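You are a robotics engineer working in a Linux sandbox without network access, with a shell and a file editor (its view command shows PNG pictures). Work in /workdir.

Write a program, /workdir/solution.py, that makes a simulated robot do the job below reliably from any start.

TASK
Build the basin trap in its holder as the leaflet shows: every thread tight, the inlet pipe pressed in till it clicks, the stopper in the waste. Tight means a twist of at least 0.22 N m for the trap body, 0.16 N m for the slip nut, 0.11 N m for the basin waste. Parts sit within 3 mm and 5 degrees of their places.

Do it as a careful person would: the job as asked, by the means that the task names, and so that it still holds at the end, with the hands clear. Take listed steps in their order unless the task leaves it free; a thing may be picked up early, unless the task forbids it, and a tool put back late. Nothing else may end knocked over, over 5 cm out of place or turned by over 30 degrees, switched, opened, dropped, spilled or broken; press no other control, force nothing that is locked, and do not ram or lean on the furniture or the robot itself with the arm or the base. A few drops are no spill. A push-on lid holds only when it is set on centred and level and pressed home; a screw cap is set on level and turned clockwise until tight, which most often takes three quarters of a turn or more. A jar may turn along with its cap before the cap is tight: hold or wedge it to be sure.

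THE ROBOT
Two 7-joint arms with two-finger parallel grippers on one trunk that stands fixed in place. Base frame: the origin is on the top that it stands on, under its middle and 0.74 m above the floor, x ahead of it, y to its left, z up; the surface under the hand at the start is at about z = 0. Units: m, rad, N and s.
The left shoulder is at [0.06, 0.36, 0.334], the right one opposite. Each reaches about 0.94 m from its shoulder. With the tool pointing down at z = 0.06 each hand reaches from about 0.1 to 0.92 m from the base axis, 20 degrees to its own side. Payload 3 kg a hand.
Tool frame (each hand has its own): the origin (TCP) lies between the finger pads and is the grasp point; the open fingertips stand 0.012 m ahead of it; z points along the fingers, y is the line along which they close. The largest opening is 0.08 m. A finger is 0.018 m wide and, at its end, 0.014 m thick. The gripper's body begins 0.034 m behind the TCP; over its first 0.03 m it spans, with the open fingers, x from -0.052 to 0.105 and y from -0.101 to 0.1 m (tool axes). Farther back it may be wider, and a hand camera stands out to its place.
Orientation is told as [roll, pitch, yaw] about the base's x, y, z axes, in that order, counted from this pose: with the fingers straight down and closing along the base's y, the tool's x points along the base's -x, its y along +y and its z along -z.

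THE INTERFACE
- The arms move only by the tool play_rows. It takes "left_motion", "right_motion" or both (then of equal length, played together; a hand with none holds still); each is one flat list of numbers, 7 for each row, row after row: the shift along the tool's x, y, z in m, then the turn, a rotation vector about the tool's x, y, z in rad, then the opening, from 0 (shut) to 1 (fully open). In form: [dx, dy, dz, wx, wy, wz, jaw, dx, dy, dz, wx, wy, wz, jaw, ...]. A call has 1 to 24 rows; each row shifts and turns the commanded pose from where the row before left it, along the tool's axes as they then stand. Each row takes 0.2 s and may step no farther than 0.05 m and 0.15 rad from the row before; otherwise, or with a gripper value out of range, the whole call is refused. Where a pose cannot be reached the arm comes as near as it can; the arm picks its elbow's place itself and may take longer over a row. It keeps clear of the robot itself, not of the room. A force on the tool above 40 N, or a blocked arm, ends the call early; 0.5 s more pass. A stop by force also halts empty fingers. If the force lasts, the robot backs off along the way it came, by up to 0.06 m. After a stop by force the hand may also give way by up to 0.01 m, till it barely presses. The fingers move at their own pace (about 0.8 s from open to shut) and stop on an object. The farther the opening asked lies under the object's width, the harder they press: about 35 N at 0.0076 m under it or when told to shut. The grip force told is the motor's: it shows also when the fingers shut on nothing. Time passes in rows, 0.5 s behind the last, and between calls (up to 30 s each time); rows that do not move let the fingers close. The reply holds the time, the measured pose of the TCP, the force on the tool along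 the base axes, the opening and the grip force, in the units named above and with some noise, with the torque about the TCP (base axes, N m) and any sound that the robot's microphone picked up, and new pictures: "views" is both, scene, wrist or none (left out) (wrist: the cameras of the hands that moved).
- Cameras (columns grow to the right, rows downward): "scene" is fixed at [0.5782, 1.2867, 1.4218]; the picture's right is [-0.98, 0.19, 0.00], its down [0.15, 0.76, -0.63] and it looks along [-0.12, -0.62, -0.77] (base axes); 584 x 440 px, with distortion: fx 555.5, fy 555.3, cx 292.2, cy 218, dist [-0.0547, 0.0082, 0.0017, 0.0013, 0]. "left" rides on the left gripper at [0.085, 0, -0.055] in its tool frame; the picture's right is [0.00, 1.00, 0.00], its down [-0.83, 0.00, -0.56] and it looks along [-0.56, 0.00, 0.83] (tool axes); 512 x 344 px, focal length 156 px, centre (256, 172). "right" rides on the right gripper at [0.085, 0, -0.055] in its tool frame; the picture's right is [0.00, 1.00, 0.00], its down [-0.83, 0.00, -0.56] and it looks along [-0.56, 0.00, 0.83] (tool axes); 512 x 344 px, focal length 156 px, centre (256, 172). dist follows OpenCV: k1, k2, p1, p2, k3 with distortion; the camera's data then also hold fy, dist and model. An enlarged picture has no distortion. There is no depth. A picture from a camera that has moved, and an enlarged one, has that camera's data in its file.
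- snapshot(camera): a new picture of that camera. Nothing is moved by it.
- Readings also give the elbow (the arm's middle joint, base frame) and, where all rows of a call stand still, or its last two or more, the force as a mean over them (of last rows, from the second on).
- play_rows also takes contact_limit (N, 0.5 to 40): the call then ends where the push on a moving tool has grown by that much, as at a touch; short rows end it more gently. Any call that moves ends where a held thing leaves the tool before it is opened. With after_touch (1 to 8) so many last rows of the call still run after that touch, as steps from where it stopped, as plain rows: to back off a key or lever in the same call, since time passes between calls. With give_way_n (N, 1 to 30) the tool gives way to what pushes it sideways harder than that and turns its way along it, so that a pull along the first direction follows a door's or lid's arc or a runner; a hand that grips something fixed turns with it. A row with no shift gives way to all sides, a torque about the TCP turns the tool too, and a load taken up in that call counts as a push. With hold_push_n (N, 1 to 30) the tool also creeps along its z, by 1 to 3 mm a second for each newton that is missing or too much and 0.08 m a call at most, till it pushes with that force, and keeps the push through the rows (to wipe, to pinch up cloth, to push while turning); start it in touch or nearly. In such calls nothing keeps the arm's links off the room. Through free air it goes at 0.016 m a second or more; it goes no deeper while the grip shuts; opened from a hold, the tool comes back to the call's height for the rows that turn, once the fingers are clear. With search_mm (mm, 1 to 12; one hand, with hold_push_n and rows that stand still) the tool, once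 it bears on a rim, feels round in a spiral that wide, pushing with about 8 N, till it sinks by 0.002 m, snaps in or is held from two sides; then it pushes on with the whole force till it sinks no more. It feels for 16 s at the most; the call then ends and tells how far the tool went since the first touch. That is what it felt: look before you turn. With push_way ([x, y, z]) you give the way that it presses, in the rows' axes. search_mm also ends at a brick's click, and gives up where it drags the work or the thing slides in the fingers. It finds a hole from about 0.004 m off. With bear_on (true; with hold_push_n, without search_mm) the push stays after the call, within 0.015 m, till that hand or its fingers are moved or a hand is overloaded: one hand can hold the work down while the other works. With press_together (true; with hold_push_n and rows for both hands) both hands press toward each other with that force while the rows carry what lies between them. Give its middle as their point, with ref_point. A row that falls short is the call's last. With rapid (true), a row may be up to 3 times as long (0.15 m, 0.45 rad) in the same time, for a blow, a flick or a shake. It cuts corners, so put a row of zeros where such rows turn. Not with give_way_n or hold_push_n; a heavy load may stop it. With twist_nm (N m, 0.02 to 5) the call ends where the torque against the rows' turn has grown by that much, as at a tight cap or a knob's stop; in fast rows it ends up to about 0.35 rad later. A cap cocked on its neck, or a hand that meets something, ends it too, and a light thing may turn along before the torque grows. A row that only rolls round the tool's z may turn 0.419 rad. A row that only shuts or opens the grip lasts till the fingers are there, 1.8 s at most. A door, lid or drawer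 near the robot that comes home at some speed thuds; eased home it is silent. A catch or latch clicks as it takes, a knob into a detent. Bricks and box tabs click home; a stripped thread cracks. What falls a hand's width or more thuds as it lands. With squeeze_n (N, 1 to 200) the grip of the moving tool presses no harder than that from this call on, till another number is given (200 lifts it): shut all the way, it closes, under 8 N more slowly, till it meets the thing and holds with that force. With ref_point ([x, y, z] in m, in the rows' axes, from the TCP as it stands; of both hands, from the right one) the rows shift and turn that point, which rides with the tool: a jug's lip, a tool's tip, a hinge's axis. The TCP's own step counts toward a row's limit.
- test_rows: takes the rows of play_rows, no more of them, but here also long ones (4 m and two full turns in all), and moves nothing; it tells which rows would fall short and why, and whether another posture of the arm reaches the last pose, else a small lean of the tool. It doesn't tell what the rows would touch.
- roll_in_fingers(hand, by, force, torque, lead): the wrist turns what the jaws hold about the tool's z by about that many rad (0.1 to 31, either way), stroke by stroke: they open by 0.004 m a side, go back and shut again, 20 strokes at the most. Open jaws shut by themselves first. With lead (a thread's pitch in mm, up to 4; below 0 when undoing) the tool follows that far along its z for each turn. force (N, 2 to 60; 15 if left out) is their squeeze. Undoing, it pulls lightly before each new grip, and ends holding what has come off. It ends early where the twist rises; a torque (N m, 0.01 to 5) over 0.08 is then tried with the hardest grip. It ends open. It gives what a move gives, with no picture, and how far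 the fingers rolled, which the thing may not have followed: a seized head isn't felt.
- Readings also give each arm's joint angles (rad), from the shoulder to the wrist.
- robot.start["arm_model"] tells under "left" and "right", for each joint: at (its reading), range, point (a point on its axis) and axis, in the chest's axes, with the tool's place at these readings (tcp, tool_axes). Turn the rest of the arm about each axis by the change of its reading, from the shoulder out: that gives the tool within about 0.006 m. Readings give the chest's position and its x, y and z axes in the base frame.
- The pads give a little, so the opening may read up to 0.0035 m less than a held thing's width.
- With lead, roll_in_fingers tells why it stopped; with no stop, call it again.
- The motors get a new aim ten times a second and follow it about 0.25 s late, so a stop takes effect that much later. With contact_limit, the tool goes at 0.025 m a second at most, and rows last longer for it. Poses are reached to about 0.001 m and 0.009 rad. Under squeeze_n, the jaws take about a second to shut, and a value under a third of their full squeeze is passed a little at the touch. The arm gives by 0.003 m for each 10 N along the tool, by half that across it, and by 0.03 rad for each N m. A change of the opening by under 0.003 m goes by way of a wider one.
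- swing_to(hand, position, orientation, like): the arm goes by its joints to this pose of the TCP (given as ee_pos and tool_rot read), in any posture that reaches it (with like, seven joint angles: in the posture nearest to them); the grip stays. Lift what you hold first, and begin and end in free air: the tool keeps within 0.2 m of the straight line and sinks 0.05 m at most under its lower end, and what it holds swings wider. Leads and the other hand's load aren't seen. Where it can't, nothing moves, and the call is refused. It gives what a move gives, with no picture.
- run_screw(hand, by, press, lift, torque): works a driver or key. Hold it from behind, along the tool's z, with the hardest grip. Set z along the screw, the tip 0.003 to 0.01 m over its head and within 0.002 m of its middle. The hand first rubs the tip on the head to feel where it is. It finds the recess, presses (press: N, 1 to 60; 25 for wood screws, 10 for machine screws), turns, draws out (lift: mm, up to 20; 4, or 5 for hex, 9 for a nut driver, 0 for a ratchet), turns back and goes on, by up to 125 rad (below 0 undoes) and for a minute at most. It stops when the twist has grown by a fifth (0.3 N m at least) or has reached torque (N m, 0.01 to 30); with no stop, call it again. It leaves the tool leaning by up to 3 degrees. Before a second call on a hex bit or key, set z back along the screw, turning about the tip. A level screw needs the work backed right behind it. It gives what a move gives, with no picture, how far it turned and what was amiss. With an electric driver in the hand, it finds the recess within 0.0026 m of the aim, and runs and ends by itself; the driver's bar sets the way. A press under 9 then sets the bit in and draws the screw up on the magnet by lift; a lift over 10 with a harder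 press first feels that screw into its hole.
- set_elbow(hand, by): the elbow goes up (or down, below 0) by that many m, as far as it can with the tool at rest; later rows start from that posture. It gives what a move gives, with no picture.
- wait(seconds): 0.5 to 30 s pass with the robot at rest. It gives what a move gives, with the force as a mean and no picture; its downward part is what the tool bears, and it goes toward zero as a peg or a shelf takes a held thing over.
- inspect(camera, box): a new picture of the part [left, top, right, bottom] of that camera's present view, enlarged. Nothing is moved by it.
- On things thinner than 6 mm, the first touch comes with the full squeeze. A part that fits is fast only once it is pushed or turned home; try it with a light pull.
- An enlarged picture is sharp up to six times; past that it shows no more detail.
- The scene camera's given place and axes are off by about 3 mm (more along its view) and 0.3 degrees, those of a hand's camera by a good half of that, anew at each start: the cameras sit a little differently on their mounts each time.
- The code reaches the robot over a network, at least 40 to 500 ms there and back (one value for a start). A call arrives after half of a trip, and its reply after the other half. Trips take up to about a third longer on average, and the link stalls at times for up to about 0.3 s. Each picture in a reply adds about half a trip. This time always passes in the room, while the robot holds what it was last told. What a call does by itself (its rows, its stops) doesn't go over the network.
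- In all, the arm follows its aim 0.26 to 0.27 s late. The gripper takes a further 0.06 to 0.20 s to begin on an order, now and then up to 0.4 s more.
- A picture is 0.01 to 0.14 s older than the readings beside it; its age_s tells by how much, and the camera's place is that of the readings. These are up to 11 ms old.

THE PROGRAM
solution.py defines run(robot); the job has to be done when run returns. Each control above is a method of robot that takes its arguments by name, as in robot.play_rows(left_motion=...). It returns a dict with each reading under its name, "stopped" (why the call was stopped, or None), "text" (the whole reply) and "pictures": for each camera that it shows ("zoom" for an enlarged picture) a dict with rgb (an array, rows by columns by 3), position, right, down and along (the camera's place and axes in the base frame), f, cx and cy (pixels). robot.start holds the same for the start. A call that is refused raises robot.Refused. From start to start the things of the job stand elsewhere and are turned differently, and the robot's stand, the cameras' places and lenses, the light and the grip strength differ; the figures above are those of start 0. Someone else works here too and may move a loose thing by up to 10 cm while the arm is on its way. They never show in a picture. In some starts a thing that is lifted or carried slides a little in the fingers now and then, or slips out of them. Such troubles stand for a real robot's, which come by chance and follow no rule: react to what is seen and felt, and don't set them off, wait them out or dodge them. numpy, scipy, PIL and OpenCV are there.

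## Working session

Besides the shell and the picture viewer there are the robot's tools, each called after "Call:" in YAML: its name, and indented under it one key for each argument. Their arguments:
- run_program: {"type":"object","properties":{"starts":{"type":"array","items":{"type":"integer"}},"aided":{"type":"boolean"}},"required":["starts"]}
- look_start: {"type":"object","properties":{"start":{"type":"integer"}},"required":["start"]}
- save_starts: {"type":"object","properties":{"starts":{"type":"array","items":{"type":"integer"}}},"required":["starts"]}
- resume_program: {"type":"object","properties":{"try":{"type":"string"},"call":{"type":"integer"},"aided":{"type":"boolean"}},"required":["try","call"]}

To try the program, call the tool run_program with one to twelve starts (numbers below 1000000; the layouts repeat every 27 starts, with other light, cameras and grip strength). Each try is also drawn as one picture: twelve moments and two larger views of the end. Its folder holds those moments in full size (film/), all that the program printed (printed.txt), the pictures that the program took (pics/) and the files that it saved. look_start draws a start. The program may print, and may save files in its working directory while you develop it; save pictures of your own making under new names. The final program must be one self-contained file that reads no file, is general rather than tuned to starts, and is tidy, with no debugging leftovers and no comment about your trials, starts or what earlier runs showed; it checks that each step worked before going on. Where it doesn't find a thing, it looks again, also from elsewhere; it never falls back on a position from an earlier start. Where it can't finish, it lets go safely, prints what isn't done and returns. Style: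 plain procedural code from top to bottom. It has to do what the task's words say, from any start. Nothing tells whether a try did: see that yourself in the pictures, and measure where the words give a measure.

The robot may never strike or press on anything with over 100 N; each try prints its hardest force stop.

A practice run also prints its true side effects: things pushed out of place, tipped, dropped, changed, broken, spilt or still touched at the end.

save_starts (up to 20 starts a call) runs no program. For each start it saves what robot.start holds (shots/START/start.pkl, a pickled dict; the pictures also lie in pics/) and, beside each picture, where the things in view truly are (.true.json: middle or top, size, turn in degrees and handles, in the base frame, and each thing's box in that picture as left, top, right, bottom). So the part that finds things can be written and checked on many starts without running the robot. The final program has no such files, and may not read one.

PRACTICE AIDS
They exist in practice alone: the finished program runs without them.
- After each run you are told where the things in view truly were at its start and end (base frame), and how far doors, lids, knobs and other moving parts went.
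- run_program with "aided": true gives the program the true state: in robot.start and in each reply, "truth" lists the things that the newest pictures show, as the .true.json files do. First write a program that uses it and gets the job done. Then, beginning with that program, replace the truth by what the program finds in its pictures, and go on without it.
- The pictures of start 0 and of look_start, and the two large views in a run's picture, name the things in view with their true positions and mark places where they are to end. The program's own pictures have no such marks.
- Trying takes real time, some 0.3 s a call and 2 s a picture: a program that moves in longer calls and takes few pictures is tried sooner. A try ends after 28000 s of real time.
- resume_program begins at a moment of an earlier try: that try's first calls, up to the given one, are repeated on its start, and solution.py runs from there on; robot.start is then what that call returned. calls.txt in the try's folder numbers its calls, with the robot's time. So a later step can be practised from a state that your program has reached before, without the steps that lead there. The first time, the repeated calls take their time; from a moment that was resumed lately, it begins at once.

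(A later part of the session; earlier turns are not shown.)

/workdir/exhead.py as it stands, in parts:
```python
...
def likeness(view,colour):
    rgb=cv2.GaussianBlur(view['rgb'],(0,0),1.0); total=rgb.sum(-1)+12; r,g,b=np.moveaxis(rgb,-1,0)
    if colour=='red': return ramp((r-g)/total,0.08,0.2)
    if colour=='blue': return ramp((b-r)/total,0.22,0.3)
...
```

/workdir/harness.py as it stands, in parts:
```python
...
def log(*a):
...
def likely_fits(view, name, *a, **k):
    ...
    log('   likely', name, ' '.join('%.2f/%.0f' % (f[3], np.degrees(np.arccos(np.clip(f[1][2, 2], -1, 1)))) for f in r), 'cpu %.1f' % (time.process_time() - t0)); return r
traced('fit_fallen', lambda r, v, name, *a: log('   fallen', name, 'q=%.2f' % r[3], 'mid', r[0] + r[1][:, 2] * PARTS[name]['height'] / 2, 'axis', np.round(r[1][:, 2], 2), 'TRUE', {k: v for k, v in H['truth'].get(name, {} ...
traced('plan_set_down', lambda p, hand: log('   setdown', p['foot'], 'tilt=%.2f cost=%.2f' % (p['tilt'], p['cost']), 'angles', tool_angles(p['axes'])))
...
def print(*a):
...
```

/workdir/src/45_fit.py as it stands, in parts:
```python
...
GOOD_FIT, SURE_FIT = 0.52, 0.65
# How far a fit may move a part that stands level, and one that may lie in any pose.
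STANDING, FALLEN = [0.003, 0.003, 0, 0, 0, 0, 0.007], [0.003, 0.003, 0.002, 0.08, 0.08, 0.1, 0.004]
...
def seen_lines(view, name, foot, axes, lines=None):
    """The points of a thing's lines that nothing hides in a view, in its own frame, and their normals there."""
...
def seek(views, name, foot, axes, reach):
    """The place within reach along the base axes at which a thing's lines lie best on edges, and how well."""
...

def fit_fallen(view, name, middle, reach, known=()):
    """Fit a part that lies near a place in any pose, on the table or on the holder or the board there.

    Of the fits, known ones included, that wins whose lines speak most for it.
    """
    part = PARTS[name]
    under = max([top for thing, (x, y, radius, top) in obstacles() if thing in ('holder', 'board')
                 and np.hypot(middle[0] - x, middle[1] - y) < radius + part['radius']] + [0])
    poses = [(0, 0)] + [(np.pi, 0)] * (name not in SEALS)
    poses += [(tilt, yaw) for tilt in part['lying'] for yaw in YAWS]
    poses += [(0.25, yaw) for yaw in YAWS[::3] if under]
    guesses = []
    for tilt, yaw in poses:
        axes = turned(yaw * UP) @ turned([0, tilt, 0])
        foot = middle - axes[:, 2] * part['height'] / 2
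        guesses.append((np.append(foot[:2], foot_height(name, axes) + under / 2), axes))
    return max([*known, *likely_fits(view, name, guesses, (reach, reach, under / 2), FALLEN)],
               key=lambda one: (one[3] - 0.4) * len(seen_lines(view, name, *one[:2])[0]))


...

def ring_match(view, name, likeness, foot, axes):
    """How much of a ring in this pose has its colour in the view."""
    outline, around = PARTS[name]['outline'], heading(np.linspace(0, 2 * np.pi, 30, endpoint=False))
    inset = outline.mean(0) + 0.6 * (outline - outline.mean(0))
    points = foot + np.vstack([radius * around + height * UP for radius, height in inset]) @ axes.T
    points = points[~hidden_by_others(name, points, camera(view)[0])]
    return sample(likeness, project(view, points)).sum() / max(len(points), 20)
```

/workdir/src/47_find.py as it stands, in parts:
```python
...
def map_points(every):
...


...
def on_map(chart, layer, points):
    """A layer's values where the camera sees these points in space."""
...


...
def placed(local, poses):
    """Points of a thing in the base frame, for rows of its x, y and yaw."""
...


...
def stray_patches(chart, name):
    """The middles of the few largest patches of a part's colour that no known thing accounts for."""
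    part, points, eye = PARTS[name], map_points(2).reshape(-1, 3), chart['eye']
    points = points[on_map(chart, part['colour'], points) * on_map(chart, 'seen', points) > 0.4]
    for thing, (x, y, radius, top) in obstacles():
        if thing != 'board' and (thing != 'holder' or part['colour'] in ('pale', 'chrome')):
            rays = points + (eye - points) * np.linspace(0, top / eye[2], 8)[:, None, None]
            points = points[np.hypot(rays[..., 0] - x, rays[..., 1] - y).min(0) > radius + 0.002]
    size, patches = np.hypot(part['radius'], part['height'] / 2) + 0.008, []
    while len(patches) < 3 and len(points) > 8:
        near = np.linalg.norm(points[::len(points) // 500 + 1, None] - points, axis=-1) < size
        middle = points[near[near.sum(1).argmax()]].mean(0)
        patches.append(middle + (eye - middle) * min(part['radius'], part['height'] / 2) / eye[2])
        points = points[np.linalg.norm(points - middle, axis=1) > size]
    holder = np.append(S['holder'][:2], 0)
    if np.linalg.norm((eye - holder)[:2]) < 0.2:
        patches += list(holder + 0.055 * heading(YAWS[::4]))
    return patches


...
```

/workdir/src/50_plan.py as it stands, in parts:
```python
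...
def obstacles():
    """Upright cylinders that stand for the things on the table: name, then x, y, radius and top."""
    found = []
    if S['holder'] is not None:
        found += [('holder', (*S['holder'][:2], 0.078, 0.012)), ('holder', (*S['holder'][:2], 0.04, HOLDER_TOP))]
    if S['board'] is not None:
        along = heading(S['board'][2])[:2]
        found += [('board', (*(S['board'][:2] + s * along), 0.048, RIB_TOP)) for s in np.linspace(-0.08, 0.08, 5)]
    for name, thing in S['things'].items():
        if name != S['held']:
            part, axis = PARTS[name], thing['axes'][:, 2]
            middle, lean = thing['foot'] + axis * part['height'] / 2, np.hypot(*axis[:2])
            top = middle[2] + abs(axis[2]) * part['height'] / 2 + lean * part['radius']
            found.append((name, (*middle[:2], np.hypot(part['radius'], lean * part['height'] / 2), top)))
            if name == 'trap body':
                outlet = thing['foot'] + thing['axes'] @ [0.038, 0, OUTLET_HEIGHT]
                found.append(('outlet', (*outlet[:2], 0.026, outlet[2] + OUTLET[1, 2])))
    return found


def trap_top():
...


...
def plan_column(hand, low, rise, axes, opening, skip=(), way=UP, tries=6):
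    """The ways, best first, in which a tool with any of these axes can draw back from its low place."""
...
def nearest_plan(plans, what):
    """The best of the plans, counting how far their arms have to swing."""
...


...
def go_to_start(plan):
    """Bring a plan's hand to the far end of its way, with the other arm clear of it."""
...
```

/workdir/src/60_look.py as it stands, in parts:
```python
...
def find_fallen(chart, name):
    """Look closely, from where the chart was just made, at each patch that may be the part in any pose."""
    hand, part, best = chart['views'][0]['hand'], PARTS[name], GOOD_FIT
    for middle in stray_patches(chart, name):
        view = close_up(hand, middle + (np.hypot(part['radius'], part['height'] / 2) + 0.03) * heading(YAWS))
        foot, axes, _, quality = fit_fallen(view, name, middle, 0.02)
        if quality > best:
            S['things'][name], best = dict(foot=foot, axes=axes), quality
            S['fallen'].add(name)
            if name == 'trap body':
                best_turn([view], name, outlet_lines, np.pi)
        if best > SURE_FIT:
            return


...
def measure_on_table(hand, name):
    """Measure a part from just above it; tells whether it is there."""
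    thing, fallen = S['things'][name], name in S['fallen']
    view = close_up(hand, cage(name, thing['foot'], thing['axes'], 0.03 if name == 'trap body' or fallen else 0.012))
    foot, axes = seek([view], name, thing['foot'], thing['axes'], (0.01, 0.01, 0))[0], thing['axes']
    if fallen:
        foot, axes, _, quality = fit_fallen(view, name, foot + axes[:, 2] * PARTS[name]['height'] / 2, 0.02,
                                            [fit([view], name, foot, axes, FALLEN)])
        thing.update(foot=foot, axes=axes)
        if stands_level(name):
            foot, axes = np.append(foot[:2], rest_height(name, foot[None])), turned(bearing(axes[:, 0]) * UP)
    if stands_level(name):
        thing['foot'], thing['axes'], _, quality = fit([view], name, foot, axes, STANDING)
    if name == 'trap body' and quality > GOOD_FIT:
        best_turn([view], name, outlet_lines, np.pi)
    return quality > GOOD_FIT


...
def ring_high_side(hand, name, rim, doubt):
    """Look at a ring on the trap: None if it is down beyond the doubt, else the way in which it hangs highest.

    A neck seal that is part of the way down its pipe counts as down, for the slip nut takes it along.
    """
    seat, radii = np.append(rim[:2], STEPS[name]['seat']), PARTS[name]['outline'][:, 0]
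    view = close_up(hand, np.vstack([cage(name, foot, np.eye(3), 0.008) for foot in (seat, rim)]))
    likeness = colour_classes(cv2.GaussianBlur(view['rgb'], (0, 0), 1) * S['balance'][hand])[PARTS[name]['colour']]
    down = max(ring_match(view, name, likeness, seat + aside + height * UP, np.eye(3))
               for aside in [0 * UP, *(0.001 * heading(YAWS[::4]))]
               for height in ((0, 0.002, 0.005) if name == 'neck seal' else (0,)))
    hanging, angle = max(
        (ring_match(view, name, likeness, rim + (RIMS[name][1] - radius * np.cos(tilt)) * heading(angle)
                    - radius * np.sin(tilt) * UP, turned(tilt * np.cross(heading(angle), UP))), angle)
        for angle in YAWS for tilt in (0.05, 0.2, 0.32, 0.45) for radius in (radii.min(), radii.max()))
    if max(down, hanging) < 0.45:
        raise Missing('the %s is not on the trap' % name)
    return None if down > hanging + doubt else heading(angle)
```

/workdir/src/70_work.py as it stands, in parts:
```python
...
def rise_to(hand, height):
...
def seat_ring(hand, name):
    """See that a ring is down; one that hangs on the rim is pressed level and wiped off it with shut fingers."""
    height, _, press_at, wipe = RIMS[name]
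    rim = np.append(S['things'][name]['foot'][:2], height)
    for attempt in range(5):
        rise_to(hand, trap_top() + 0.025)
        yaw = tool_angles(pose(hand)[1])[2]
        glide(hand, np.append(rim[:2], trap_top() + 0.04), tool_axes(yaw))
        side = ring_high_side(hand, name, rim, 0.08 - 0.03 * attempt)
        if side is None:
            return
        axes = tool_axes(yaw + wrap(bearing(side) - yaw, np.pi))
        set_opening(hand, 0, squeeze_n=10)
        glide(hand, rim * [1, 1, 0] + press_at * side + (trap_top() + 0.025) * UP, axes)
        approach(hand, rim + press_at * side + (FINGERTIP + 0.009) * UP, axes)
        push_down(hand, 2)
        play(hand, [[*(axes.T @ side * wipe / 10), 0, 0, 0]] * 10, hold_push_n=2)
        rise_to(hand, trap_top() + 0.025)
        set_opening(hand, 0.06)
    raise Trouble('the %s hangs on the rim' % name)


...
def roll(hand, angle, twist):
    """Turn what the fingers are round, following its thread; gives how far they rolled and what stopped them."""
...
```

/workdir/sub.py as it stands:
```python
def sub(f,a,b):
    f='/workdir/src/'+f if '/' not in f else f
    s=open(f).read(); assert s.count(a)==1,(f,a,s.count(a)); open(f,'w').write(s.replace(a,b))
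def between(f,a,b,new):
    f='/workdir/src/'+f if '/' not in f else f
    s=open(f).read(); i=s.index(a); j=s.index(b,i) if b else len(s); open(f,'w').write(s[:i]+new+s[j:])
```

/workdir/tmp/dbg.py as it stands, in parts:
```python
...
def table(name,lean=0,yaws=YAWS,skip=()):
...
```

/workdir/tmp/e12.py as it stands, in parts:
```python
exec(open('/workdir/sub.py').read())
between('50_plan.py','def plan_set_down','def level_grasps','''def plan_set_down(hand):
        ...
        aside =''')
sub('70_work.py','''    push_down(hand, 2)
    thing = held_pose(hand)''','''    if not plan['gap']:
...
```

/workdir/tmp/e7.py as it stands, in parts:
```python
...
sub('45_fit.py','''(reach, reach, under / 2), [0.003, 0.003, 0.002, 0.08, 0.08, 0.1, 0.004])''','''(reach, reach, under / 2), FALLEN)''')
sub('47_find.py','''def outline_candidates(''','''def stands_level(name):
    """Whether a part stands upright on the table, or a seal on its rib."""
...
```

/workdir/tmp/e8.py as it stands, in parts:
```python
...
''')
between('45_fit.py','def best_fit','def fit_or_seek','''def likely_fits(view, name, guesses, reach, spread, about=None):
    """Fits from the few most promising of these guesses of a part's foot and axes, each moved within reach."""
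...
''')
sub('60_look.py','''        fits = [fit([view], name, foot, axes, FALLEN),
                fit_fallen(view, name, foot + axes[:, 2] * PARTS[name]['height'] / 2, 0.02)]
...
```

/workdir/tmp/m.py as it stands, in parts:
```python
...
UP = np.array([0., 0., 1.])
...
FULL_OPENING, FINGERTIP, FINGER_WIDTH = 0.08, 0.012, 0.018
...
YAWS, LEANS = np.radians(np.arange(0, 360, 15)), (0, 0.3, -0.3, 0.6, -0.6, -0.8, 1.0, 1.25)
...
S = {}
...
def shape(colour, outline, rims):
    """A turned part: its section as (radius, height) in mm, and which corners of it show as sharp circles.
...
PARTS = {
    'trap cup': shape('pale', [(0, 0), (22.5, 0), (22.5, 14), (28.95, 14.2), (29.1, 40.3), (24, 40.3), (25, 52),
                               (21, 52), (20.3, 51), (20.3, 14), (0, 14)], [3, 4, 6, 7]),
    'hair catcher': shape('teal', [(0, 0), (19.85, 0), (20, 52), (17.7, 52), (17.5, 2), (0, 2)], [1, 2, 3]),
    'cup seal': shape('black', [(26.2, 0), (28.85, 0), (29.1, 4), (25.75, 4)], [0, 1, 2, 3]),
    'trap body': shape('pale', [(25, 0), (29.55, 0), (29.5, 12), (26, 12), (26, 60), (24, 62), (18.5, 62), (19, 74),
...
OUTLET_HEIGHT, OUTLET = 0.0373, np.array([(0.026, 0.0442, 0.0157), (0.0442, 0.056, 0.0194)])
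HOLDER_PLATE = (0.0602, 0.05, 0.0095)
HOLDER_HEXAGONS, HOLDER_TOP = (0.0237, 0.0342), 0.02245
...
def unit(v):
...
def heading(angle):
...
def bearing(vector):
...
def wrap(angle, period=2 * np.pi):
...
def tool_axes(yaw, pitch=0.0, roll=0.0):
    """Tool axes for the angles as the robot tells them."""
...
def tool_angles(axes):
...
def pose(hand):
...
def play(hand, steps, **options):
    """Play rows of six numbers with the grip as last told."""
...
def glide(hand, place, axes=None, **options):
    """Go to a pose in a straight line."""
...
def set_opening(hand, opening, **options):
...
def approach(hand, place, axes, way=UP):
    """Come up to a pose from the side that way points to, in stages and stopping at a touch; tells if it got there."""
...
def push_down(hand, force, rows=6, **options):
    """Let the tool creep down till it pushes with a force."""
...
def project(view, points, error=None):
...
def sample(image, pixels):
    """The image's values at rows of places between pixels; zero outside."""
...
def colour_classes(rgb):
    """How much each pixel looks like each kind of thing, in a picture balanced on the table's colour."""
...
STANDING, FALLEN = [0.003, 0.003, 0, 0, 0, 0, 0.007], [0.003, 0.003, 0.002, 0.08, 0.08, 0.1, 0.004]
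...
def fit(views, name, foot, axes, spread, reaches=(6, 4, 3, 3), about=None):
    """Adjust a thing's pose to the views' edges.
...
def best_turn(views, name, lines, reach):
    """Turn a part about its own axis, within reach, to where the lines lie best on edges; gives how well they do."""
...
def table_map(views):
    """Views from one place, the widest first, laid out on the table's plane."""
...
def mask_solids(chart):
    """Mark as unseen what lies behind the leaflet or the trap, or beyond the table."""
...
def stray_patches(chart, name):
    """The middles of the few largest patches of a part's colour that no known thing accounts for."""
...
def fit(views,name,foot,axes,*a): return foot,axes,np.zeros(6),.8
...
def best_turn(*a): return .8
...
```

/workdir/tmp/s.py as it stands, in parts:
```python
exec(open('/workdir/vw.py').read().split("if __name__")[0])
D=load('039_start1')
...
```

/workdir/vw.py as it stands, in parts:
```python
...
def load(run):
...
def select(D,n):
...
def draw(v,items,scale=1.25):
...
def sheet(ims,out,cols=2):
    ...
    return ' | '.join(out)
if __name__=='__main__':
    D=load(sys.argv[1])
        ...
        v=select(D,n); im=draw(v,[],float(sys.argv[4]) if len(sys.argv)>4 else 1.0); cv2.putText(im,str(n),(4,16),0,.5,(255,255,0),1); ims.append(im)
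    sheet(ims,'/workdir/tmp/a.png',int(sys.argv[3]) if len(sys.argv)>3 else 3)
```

```bash
cd /workdir; mv tmp/exp.py tmp/exp_old.py; cat > tmp/sil.py <<'EOF'
s=open('/workdir/vw.py').read(); exec(s[:s.index("if __name__")])
import re,time
def silhouette(view, name, foot, axes):
    around = heading(YAWS)
    rings = [[radius * around + height * UP for radius, height in PARTS[name]['outline']]]
    if name == 'trap body':
        rings += [[np.roll(radius * around + reach * UP, 1, -1) + OUTLET_HEIGHT * UP for reach in ends] for *ends, radius in OUTLET]
    mask = np.zeros(view['rgb'].shape[:2], np.uint8)
    for ring in rings:
        pixels = np.int32(np.round(project(view, foot + np.array(ring) @ axes.T)))
        for quad in np.stack([np.roll(pixels, shift, (0, 1)) for shift in ((0, 0), (0, 1), (1, 1), (1, 0))], 2).reshape(-1, 4, 2):
            cv2.fillConvexPoly(mask, quad, 1)
    return mask
def contrast(view, name, foot, axes):
    like = colour_classes(cv2.GaussianBlur(view['rgb'], (0, 0), 1) * S['balance'][view['hand']])
    like = like[PARTS[name]['colour']] * (1 - like['wood'])
    mask = silhouette(view, name, foot, axes)
    scale = view['f'] / np.linalg.norm(foot - view['place'])
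    out = cv2.distanceTransform(1 - mask, cv2.DIST_L2, 3) / scale
    inn = cv2.distanceTransform(mask, cv2.DIST_L2, 3) / scale
    band=(out > 0.001) & (out < 0.005); inner=(inn>0.001)&(inn<0.005)
    return like[mask > 0].mean(), like[inner].mean(), like[band].mean(), mask
if __name__=='__main__':
  ims=[]
  for run in sys.argv[1:]:
    D=load(run); last=None
    for line in open(f'/workdir/runs/{run}/log.txt'):
        m=re.match(r'(\d+) t=.* inspect',line)
        if m: last=int(m[1])
        m=re.match(r"\s+fallen (.*) q=(\S+) mid \[(.*?)\] axis \[(.*?)\] TRUE (.*)",line)
        if m and float(m[2])>0.44:
            v=select(D,last); name=m[1]; mid=np.array(m[3].split(),float); ax=unit(np.array(m[4].split(),float)); T=eval(m[5])
            y=unit(np.cross(ax,[.3,.2,.1])); axes=np.column_stack([np.cross(y,ax),y,ax]); foot=mid-ax*PARTS[name]['height']/2
            foot,axes,_,q=fit([v],name,foot,axes,FALLEN,(3,3))
            if name=='trap body':
                S['things'][name]=dict(foot=foot,axes=axes); best_turn([v],name,outlet_lines,np.pi); axes=S['things'][name]['axes']
            t0=time.time(); a,b,c,mask=contrast(v,name,foot,axes); ok=np.linalg.norm(mid-T['centre'])<0.02
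            print(last,name,m[2],'in %.2f %.2f out %.2f'%(a,b,c),'TRUE' if ok else '', '%.2f'%(time.time()-t0))
            im=draw(v,[],1.0); im[cv2.morphologyEx(mask,cv2.MORPH_GRADIENT,np.ones((2,2)))>0]=(255,255,0); cv2.putText(im,'%d %.2f %.2f'%(last,q,b-c),(4,24),0,.9,(255,255,0),2); ims.append(cv2.resize(im,None,fx=.55,fy=.55,interpolation=cv2.INTER_AREA))
  sheet(ims[:30],'/workdir/tmp/a.png',5)
EOF
python3 tmp/sil.py 039_start1 039_start2
```

```text
396 trap body 0.58 in 0.99 1.00 out 0.01 TRUE 0.04
397 trap body 0.52 in 0.07 0.06 out 0.02  0.05
398 trap body 0.51 in 0.02 0.03 out 0.01  0.05
407 trap body 0.65 in 0.99 0.98 out 0.16 TRUE 0.05
433 trap body 0.52 in 0.77 0.71 out 0.31 TRUE 0.05
439 trap body 0.86 in 1.00 0.99 out 0.05 TRUE 0.04
444 trap body 0.82 in 0.98 0.99 out 0.05 TRUE 0.05
523 neck seal 0.93 in 0.85 1.00 out 0.00 TRUE 0.04
534 neck seal 0.99 in 0.91 1.00 out 0.00 TRUE 0.06
635 inlet pipe 0.86 in 1.00 1.00 out 0.01 TRUE 0.05
640 inlet pipe 0.76 in 0.99 1.00 out 0.00 TRUE 0.04
664 inlet pipe 0.88 in 0.97 1.00 out 0.00 TRUE 0.04
753 basin waste 0.46 in 0.98 0.95 out 0.76  0.04
756 basin waste 0.62 in 1.00 1.00 out 0.74  0.04
765 basin waste 0.60 in 1.00 1.00 out 0.77  0.04
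67 trap cup 0.63 in 0.13 0.06 out 0.03  0.05
69 trap cup 0.48 in 0.99 0.99 out 0.77  0.05
70 trap cup 0.48 in 0.99 0.96 out 0.88  0.05
71 trap cup 0.63 in 1.00 1.00 out 0.62  0.04
72 trap cup 0.45 in 0.32 0.49 out 0.57  0.05
75 trap cup 0.64 in 0.97 0.88 out 0.52  0.04
80 trap cup 0.47 in 0.96 0.89 out 0.78  0.05
89 trap cup 0.46 in 0.95 0.84 out 0.57  0.05
90 trap cup 0.55 in 0.94 0.83 out 0.52  0.05
92 trap cup 0.60 in 0.90 0.78 out 0.46  0.04
93 trap cup 0.53 in 0.91 0.80 out 0.46  0.04
105 trap cup 0.64 in 1.00 1.00 out 0.57  0.05
122 trap cup 0.70 in 1.00 1.00 out 0.76  0.04
144 trap cup 0.61 in 0.86 0.71 out 0.51  0.04
145 trap cup 0.66 in 1.00 1.00 out 0.60  0.04
157 trap cup 0.49 in 0.82 0.78 out 0.74  0.04
159 trap cup 0.60 in 0.92 0.81 out 0.47  0.04
162 trap cup 0.65 in 1.00 1.00 out 0.61  0.06
167 trap cup 0.62 in 0.99 0.99 out 0.51  0.05
178 trap cup 0.50 in 0.84 0.81 out 0.77  0.05
183 trap cup 0.47 in 0.30 0.39 out 0.58  0.05
184 trap cup 0.69 in 1.00 1.00 out 0.61  0.04
195 trap cup 0.49 in 0.76 0.72 out 0.71  0.04
196 trap cup 0.65 in 0.07 0.03 out 0.02  0.05
200 trap cup 0.60 in 0.01 0.00 out 0.24  0.04
219 trap cup 0.45 in 0.16 0.39 out 0.02  0.05
220 trap cup 0.66 in 0.09 0.02 out 0.03  0.04
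226 trap cup 0.49 in 0.06 0.10 out 0.06  0.05
242 trap cup 0.68 in 0.89 0.71 out 0.64  0.05
```

View /workdir/tmp/a.png

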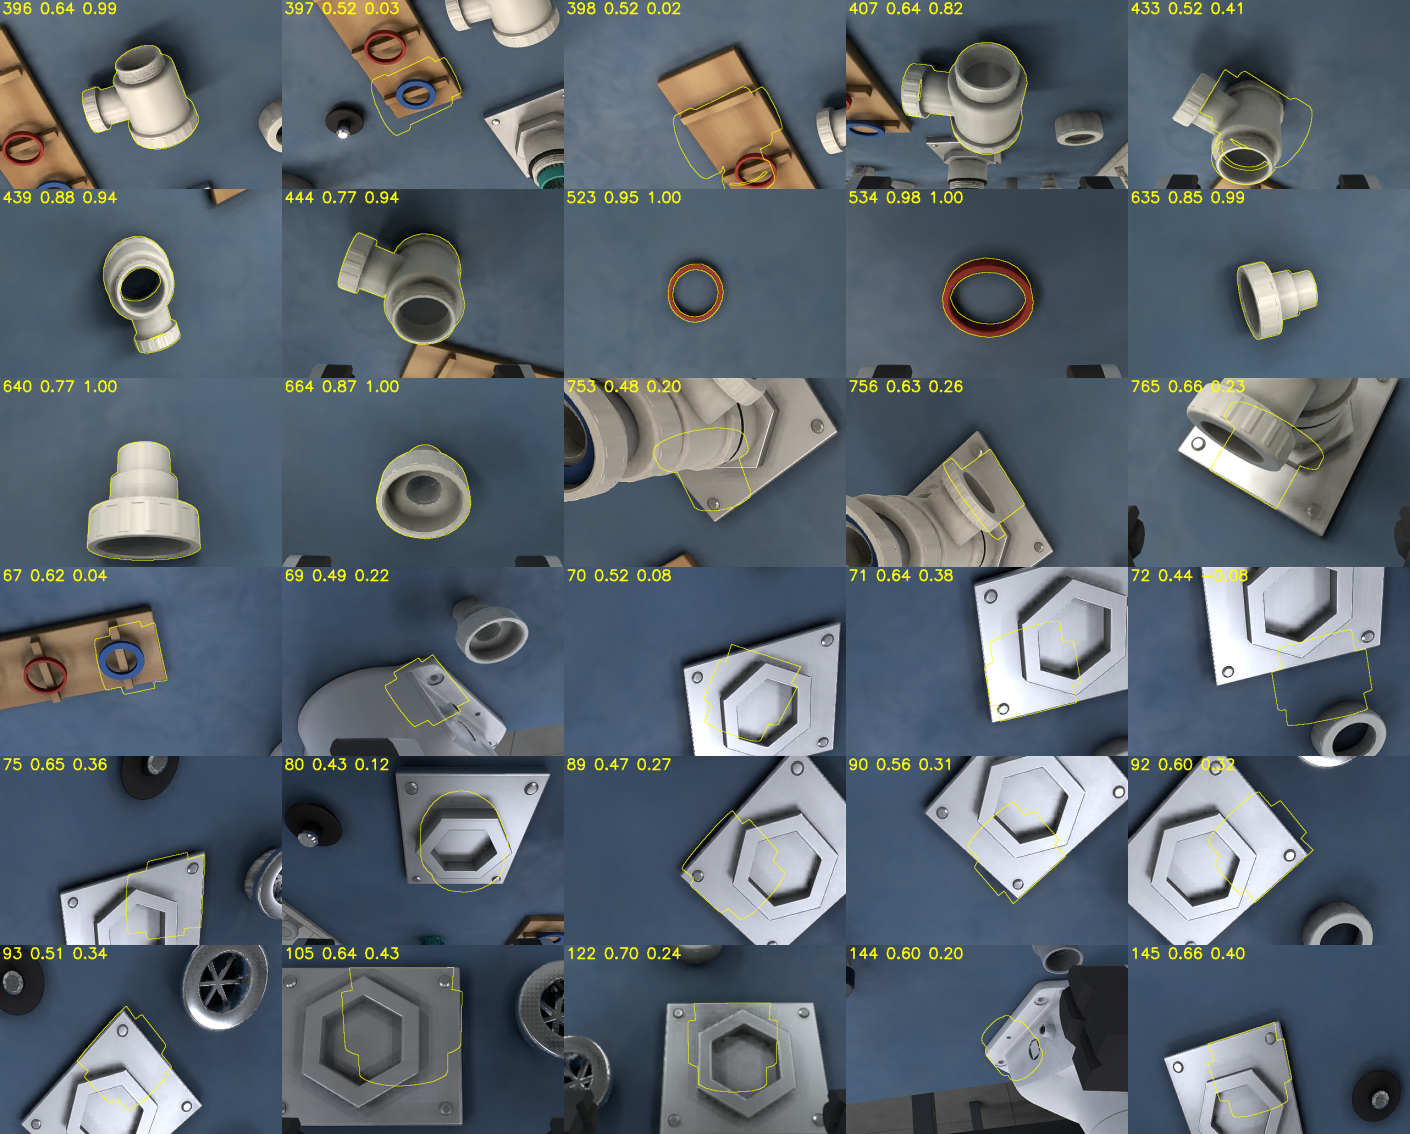

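```bash
cd /workdir; cp -r src tmp/src_039; cat > tmp/e1.py <<'EOF'
exec(open('/workdir/sub.py').read())
sub('45_fit.py','''def fit_fallen(view, name, middle, reach, known=()):
    """Fit a part that lies near a place in any pose, on the table or on the holder or the board there.

    Of the fits, known ones included, that wins whose lines speak most for it.
    """
''','''def likeness(view, name):
    """How much each pixel of a view has a part's colour."""
    classes = colour_classes(cv2.GaussianBlur(view['rgb'], (0, 0), 1) * S['balance'][view['hand']])
    return classes[PARTS[name]['colour']] * (1 - classes['wood'])


def surfaces(name, foot, axes):
    """A part's surfaces as grids of points; the second of the trap body's is its outlet."""
    around = heading(YAWS)
    grids = [[radius * around + height * UP for radius, height in PARTS[name]['outline']]]
    if name == 'trap body':
        grids.append([np.roll(radius * around + reach * UP, 1, -1) + OUTLET_HEIGHT * UP
                      for *ends, radius in OUTLET for reach in ends])
    return [foot + np.array(grid) @ axes.T for grid in grids]


def outside_by(view, grids, place):
    """How far each pixel lies outside of what the surfaces cover, in metres at a place's distance; below 0 inside."""
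    mask = np.zeros(view['rgb'].shape[:2], np.uint8)
    for grid in grids:
        pixels = np.int32(np.round(project(view, grid)))
        if (np.abs(pixels) < 5000).all():
            corners = [np.roll(pixels, step, (0, 1)) for step in ((0, 0), (0, 1), (1, 1), (1, 0))]
            for facet in np.stack(corners, 2).reshape(-1, 4, 2):
                cv2.fillConvexPoly(mask, facet, 1)
    pixels = cv2.distanceTransform(1 - mask, cv2.DIST_L2, 3) - cv2.distanceTransform(mask, cv2.DIST_L2, 3)
    return pixels * np.linalg.norm(place - view['place']) / view['f']


def clear_of_others(view, name, place):
    """Which pixels show no other known thing that could be taken for a part near this place."""
    grids = [grid for other, thing in S['things'].items() if other != name
             for grid in surfaces(other, thing['foot'], thing['axes'])]
    if PARTS[name]['colour'] in ('pale', 'chrome'):
        plate = np.array([(1, 1, 0), (-1, 1, 0), (-1, -1, 0), (1, -1, 0)]) * HOLDER_PLATE
        socket = heading(np.radians(np.arange(30, 360, 60))) * HOLDER_HEXAGONS[1] / np.cos(np.pi / 6)
        grids += [np.array([placed(ring, S['holder'][None])[0] for ring in (rim, rim + top * UP, 0 * rim + top * UP)])
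                  for rim, top in ((plate, HOLDER_PLATE[2]), (socket, HOLDER_TOP))]
    return outside_by(view, grids, place) > 0.003


def fit_fallen(view, name, middle, reach, known=()):
    """Fit a part that lies near a place in any pose, on the table or on the holder or the board there.

    The best of the fits, known ones included, is that whose lines lie on edges and whose colour ends at its outline.
    """
''')
sub('45_fit.py','''    return max([*known, *likely_fits(view, name, guesses, (reach, reach, under / 2), FALLEN)],
               key=lambda one: (one[3] - 0.4) * len(seen_lines(view, name, *one[:2])[0]))
''','''    colour, clear, fits = likeness(view, name), clear_of_others(view, name, middle), []
    for foot, axes, _, quality in [*known, *likely_fits(view, name, guesses, (reach, reach, under / 2), FALLEN)]:
        distance = outside_by(view, surfaces(name, foot, axes)[:1], middle)
        inside, outside = ((colour * clear)[band].sum() / max(clear[band].sum(), 0.3 * band.sum(), 1)
                           for band in (np.abs(distance - side) < 0.002 for side in (-0.0028, 0.0028)))
        fits.append((foot, axes, np.sqrt(quality * max(inside - outside, 0))))
    return max(fits, key=lambda one: one[2])
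''')
sub('45_fit.py','def ring_match(view, name, likeness, foot, axes):','def ring_match(view, name, colour, foot, axes):')
sub('45_fit.py','return sample(likeness, project','return sample(colour, project')
between('47_find.py','    part, points, eye = PARTS[name], map_points(2)','    size, patches =','''    part, points, eye, view = PARTS[name], map_points(2).reshape(-1, 3), chart['eye'], chart['views'][0]
    colour = on_map(chart, part['colour'], points) * (1 - on_map(chart, 'wood', points))
    points = points[colour * on_map(chart, 'seen', points) > 0.4]
    points = points[sample(np.float32(clear_of_others(view, name, eye * [1, 1, 0])), project(view, points)) > 0.9]
''')
between('47_find.py','    holder = np.append(S[\'holder\'][:2], 0)\n    if np.linalg.norm((eye','    return patches','')
sub('47_find.py','while len(patches) < 3 and','while len(patches) < 4 and')
sub('60_look.py','foot, axes, _, quality = fit_fallen(view, name, middle, 0.02)','foot, axes, quality = fit_fallen(view, name, middle, 0.02)')
sub('60_look.py','''        foot, axes, _, quality = fit_fallen(view, name, foot + axes[:, 2] * PARTS[name]['height'] / 2, 0.02,
                                            [fit([view], name, foot, axes, FALLEN)])''','''        foot, axes, quality = fit_fallen(view, name, foot + axes[:, 2] * PARTS[name]['height'] / 2, 0.02,
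                                         [fit([view], name, foot, axes, FALLEN)])''')
sub('60_look.py','''    likeness = colour_classes(cv2.GaussianBlur(view['rgb'], (0, 0), 1) * S['balance'][hand])[PARTS[name]['colour']]
    down = max(ring_match(view, name, likeness,''','''    colour = likeness(view, name)
    down = max(ring_match(view, name, colour,''')
sub('60_look.py','(ring_match(view, name, likeness, rim','(ring_match(view, name, colour, rim')
sub('70_work.py','''        yaw = tool_angles(pose(hand)[1])[2]
        glide(hand, np.append(rim[:2], trap_top() + 0.04), tool_axes(yaw))
''','''        glide(hand, np.append(rim[:2], trap_top() + 0.04), tool_axes(tool_angles(pose(hand)[1])[2]))
''')
between('70_work.py','        axes = tool_axes(yaw + wrap(bearing(side)','        rise_to(hand, trap_top() + 0.025)\n        set_opening(hand, 0.06)','''        touch = rim + press_at * side + (FINGERTIP + 0.009) * UP
        plan = nearest_plan(plan_column(hand, touch, trap_top() + 0.03 - touch[2], tool_axes(bearing(side) + YAWS[::12]),
                                        0, S['built'] + ['holder', 'outlet']), 'the rim')
        set_opening(hand, 0, squeeze_n=10)
        go_to_start(plan)
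        approach(hand, touch, plan['axes'])
        push_down(hand, 2)
        play(hand, [[*(plan['axes'].T @ side * wipe / 10), 0, 0, 0]] * 10, hold_push_n=2)
''')
EOF
python3 tmp/e1.py
sed -i "s/'q=%.2f' % r\[3\], 'mid'/'q=%.2f' % r[2], 'mid'/" harness.py
cat > tmp/sil2.py <<'EOF'
s=open('/workdir/vw.py').read(); exec(s[:s.index("if __name__")])
import re,time
ims=[]
for run in sys.argv[1:]:
    D=load(run); last=None
    for line in open(f'/workdir/runs/{run}/log.txt'):
        m=re.match(r'(\d+) t=.* inspect',line)
        if m: last=int(m[1])
        m=re.match(r"\s+fallen (.*) q=(\S+) mid \[(.*?)\] axis \[(.*?)\] TRUE (.*)",line)
        if m and float(m[2])>0.55 or m and last==433:
            v=select(D,last); name=m[1]; mid=np.array(m[3].split(),float); T=eval(m[5]); S['things'].pop(name,0)
            t0=time.time(); foot,axes,q=fit_fallen(v,name,mid,0.02); ok=np.linalg.norm(mid-T['centre'])<0.02
            print(last,name,m[2],'q %.2f tilt %.0f'%(q,np.degrees(np.arccos(axes[2,2]))),'TRUE %s'%T['tilt'] if ok else '', '%.1f'%(time.time()-t0))
            im=draw(v,[],1.0); d=outside_by(v,surfaces(name,foot,axes)[:1],mid); im[cv2.morphologyEx(np.uint8(d<0),cv2.MORPH_GRADIENT,np.ones((2,2)))>0]=(255,255,0); im[~clear_of_others(v,name,mid)]//=np.array([1,2,1],np.uint8)
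            cv2.putText(im,'%d %.2f'%(last,q),(4,24),0,.9,(255,255,0),2); ims.append(cv2.resize(im,None,fx=.45,fy=.45,interpolation=cv2.INTER_AREA))
sheet(ims[:30],'/workdir/tmp/a.png',6)
EOF
OMP_NUM_THREADS=1 python3 tmp/sil2.py 039_start1 039_start2; grep -E '^74[3-9] ' runs/039_start1/log.txt | cut -c1-150
```

```text
396 trap body 0.58 q 0.75 tilt 93 TRUE 94 2.6
407 trap body 0.65 q 0.55 tilt 117 TRUE 94 2.7
433 trap body 0.52 q 0.71 tilt 2 TRUE 0 2.4
439 trap body 0.86 q 0.85 tilt 0 TRUE 0 2.4
444 trap body 0.82 q 0.78 tilt 0 TRUE 0 2.4
523 neck seal 0.93 q 0.95 tilt 3 TRUE 180 0.2
534 neck seal 0.99 q 0.99 tilt 0 TRUE 180 0.2
635 inlet pipe 0.86 q 0.91 tilt 68 TRUE 69 2.5
640 inlet pipe 0.76 q 0.69 tilt 69 TRUE 69 2.7
664 inlet pipe 0.88 q 0.94 tilt 0 TRUE 0 2.7
756 basin waste 0.62 q 0.00 tilt 77  7.5
765 basin waste 0.60 q 0.00 tilt 75  7.0
67 trap cup 0.63 q 0.13 tilt 14  10.2
71 trap cup 0.63 q 0.00 tilt 67  10.2
75 trap cup 0.64 q 0.00 tilt 93  10.6
92 trap cup 0.60 q 0.00 tilt 70  11.3
105 trap cup 0.64 q 0.00 tilt 68  10.2
122 trap cup 0.70 q 0.00 tilt 179  10.4
144 trap cup 0.61 q 0.35 tilt 64  1.9
145 trap cup 0.66 q 0.00 tilt 92  10.2
159 trap cup 0.60 q 0.00 tilt 71  10.4
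162 trap cup 0.65 q 0.00 tilt 92  10.1
167 trap cup 0.62 q 0.00 tilt 179  9.1
184 trap cup 0.69 q 0.00 tilt 89  10.6
196 trap cup 0.65 q 0.15 tilt 17  9.0
200 trap cup 0.60 q 0.00 tilt 94  8.6
220 trap cup 0.66 q 0.13 tilt 92  9.3
242 trap cup 0.68 q 0.23 tilt 88  2.3
743 t=1459.8 swing_to l   -> [ 0.2916 -0.161   0.2423] op=0.0796 F=[0.2, -0.9, -0.6]   
744 t=1461.7 swing_to l   -> [ 0.1949 -0.1497  0.3304] op=0.0796 F=[1.4, -0.2, 0.4]   
745 t=1462.9 wait l {'seconds': 0.5}  -> [ 0.1953 -0.1498  0.3301] op=0.0796 F=[-0.2, 0.6, 0.7]   
746 t=-1.0 snapshot l   pic#102   
747 t=-1.0 inspect l {'box': [142, 16, 366, 166]}  pic#103   
748 t=-1.0 inspect l {'box': [79, 130, 164, 187]}  pic#104   
749 t=-1.0 inspect l {'box': [117, 109, 202, 166]}  pic#105   
```

View /workdir/tmp/a.png

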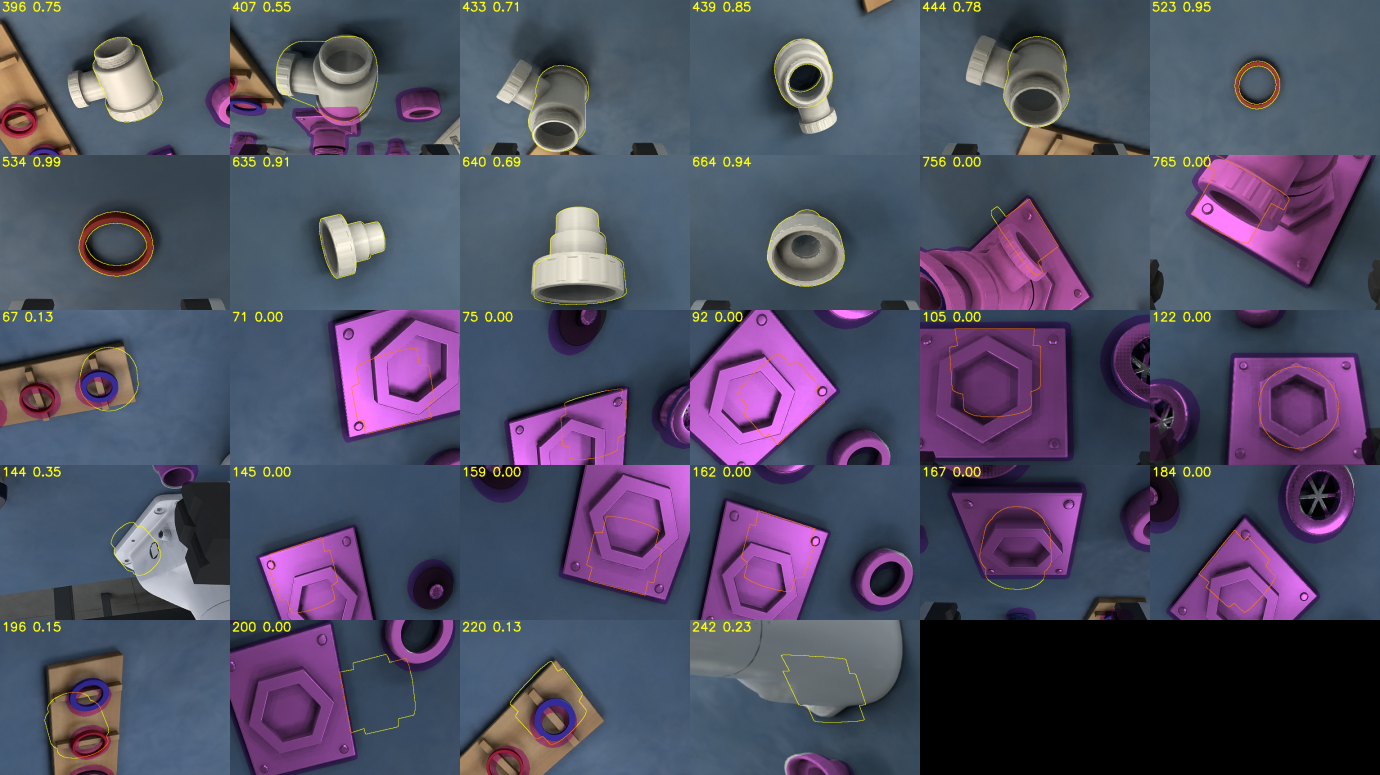

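```bash
cd /workdir; cat > tmp/e2.py <<'EOF'
exec(open('/workdir/sub.py').read())
between('45_fit.py','def likely_fits(','def fit_or_seek','''def likely_fits(view, name, guesses, reach, spread, about=None, weigh=lambda foot, axes: 1):
    """Fits from the few most promising of these guesses of a part's foot and axes, each moved within reach."""
    sought = [(*seek([view], name, *guess, reach), guess[1]) for guess in guesses]
    sought.sort(key=lambda one: -one[1] * weigh(one[0], one[2]))
    return [fit([view], name, foot, axes, spread, about=about) for foot, _, axes in sought[:8]]


''')
between('45_fit.py',"    colour, clear, fits = likeness","def best_turn",'''    colour, clear = likeness(view, name), clear_of_others(view, name, middle)

    def contrast(foot, axes):
        distance = outside_by(view, surfaces(name, foot, axes)[:1], middle)
        inside, outside = ((colour * clear)[band].sum() / max(clear[band].sum(), 0.3 * band.sum(), 1)
                           for band in (np.abs(distance - side) < 0.002 for side in (-0.0028, 0.0028)))
        return max(inside - outside, 0.01)

    fits = [*known, *likely_fits(view, name, guesses, (reach, reach, under / 2), FALLEN, weigh=contrast)]
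    return max([(foot, axes, np.sqrt(quality * contrast(foot, axes))) for foot, axes, _, quality in fits],
               key=lambda one: one[2])


''')
EOF
python3 tmp/e2.py; OMP_NUM_THREADS=1 python3 tmp/sil2.py 039_start1
cat > tmp/sil3.py <<'EOF'
s=open('/workdir/vw.py').read(); exec(s[:s.index("if __name__")])
D=load('039_start1'); v=select(D,747); name='basin waste'; S['things'].pop(name,0)
chart=table_map([v]); mask_solids(chart); P=stray_patches(chart,name); print(np.round(P,3))
foot,axes,q=fit_fallen(v,name,P[0],0.02); print(q,foot+axes[:,2]*.0185,axes[:,2])
im=draw(v,[],1.0); d=outside_by(v,surfaces(name,foot,axes)[:1],P[0]); im[cv2.morphologyEx(np.uint8(d<0),cv2.MORPH_GRADIENT,np.ones((2,2)))>0]=(255,255,0)
sheet([im,np.uint8(np.dstack([likeness(v,name)]*3)*255)],'/workdir/tmp/a.png',2)
EOF
python3 tmp/sil3.py
```

```text
396 trap body 0.58 q 0.75 tilt 93 TRUE 94 3.7
407 trap body 0.65 q 0.55 tilt 117 TRUE 94 3.4
433 trap body 0.52 q 0.71 tilt 2 TRUE 0 3.2
439 trap body 0.86 q 0.85 tilt 0 TRUE 0 3.0
444 trap body 0.82 q 0.78 tilt 0 TRUE 0 3.0
523 neck seal 0.93 q 0.95 tilt 3 TRUE 180 0.2
534 neck seal 0.99 q 0.99 tilt 0 TRUE 180 0.2
635 inlet pipe 0.86 q 0.91 tilt 68 TRUE 69 3.2
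640 inlet pipe 0.76 q 0.69 tilt 69 TRUE 69 3.1
664 inlet pipe 0.88 q 0.94 tilt 0 TRUE 0 3.1
756 basin waste 0.62 q 0.08 tilt 71  8.0
765 basin waste 0.60 q 0.06 tilt 72  7.2
[[ 0.203 -0.158  0.018]
 [ 0.07  -0.275  0.018]
 [ 0.261  0.046  0.018]
 [ 0.215  0.104  0.018]]
0.41708710002693267 [ 0.2065 -0.1619  0.0239] [ 0.6786 -0.6818  0.2731]
```

View /workdir/tmp/a.png

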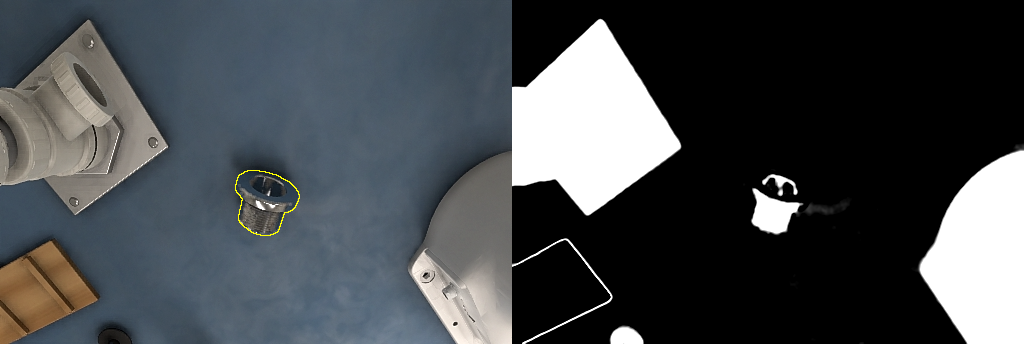

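```bash
cd /workdir; cat > tmp/e3.py <<'EOF'
exec(open('/workdir/sub.py').read())
sub('45_fit.py','''        return max(inside - outside, 0.01)
''','''        return np.clip((inside - outside) / (CHROME_SHARE if part['colour'] == 'chrome' else 1), 0.01, 1)
''')
sub('45_fit.py','''# How far a fit may move''','''# The share of a chrome part that does not mirror the table.
CHROME_SHARE = 0.5
# How far a fit may move''')
between('45_fit.py','def likely_fits(','def likeness','''def wide_reaches(view, foot, distance):
    """The reaches in pixels for a fit that may be off by a distance."""
    wide = max(distance * view['f'] / np.linalg.norm(foot - view['place']), 4)
    return wide, (wide + 4) / 2, 4, 3, 3


def likely_guesses(view, name, guesses, reach, weigh=lambda foot, axes: 1):
    """The few most promising of these guesses of a part's foot and axes, each moved within reach."""
    sought = [(*seek([view], name, *guess, reach), guess[1]) for guess in guesses]
    sought.sort(key=lambda one: -one[1] * weigh(one[0], one[2]))
    return [(foot, axes) for foot, _, axes in sought[:8]]


def fit_or_seek(view, name, guesses, reach, spread, about=None):
    """Fit a part from the first of the guesses; if that is poor, a clearly better fit from any of them wins."""
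    first = fit([view], name, *guesses[0], spread, wide_reaches(view, guesses[0][0], 0.0015), about)
    if first[3] > SURE_FIT:
        return first
    other = max((fit([view], name, *guess, spread, about=about)
                 for guess in likely_guesses(view, name, guesses, reach)), key=lambda one: one[3])
    return other if other[3] > first[3] + 0.12 else first


''')
sub('45_fit.py','''    fits = [*known, *likely_fits(view, name, guesses, (reach, reach, under / 2), FALLEN, weigh=contrast)]
''','''    fits = [fit([view], name, *guess, FALLEN, wide_reaches(view, middle, 0.0035))
            for guess in [*known, *likely_guesses(view, name, guesses, (reach, reach, under / 2), contrast)]]
''')
sub('45_fit.py','The best of the fits, known ones included, is that whose lines lie on edges and whose colour ends at its outline.','The best fit, from known poses or any other, is that whose lines lie on edges and whose colour ends at its outline.')
sub('60_look.py','''0.02,
                                         [fit([view], name, foot, axes, FALLEN)])''','''0.02,
                                         [(foot, axes), (thing['foot'], axes)])''')
EOF
python3 tmp/e3.py; OMP_NUM_THREADS=1 python3 tmp/sil2.py 039_start1; python3 tmp/sil3.py; grep -n likely harness.py mock.py
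```

```text
396 trap body 0.58 q 0.75 tilt 93 TRUE 94 4.1
407 trap body 0.65 q 0.75 tilt 94 TRUE 94 3.9
433 trap body 0.52 q 0.76 tilt 1 TRUE 0 3.3
439 trap body 0.86 q 0.85 tilt 0 TRUE 0 3.3
444 trap body 0.82 q 0.78 tilt 0 TRUE 0 3.1
523 neck seal 0.93 q 0.95 tilt 3 TRUE 180 0.2
534 neck seal 0.99 q 0.99 tilt 0 TRUE 180 0.2
635 inlet pipe 0.86 q 0.92 tilt 68 TRUE 69 3.3
640 inlet pipe 0.76 q 0.87 tilt 69 TRUE 69 3.6
664 inlet pipe 0.88 q 0.94 tilt 0 TRUE 0 3.5
756 basin waste 0.62 q 0.07 tilt 72  9.0
765 basin waste 0.60 q 0.08 tilt 83  8.1
[[ 0.203 -0.158  0.018]
 [ 0.07  -0.275  0.018]
 [ 0.261  0.046  0.018]
 [ 0.215  0.104  0.018]]
0.5879183058224886 [ 0.2065 -0.1619  0.0239] [ 0.6788 -0.6819  0.2726]
harness.py:49:_likely = likely_fits
harness.py:50:def likely_fits(view, name, *a, **k):
harness.py:51:    H['quiet'] = True; t0 = time.process_time(); r = _likely(view, name, *a, **k); H['quiet'] = False
harness.py:52:    log('   likely', name, ' '.join('%.2f/%.0f' % (f[3], np.degrees(np.arccos(np.clip(f[1][2, 2], -1, 1)))) for f in r), 'cpu %.1f' % (time.process_time() - t0)); return r
```

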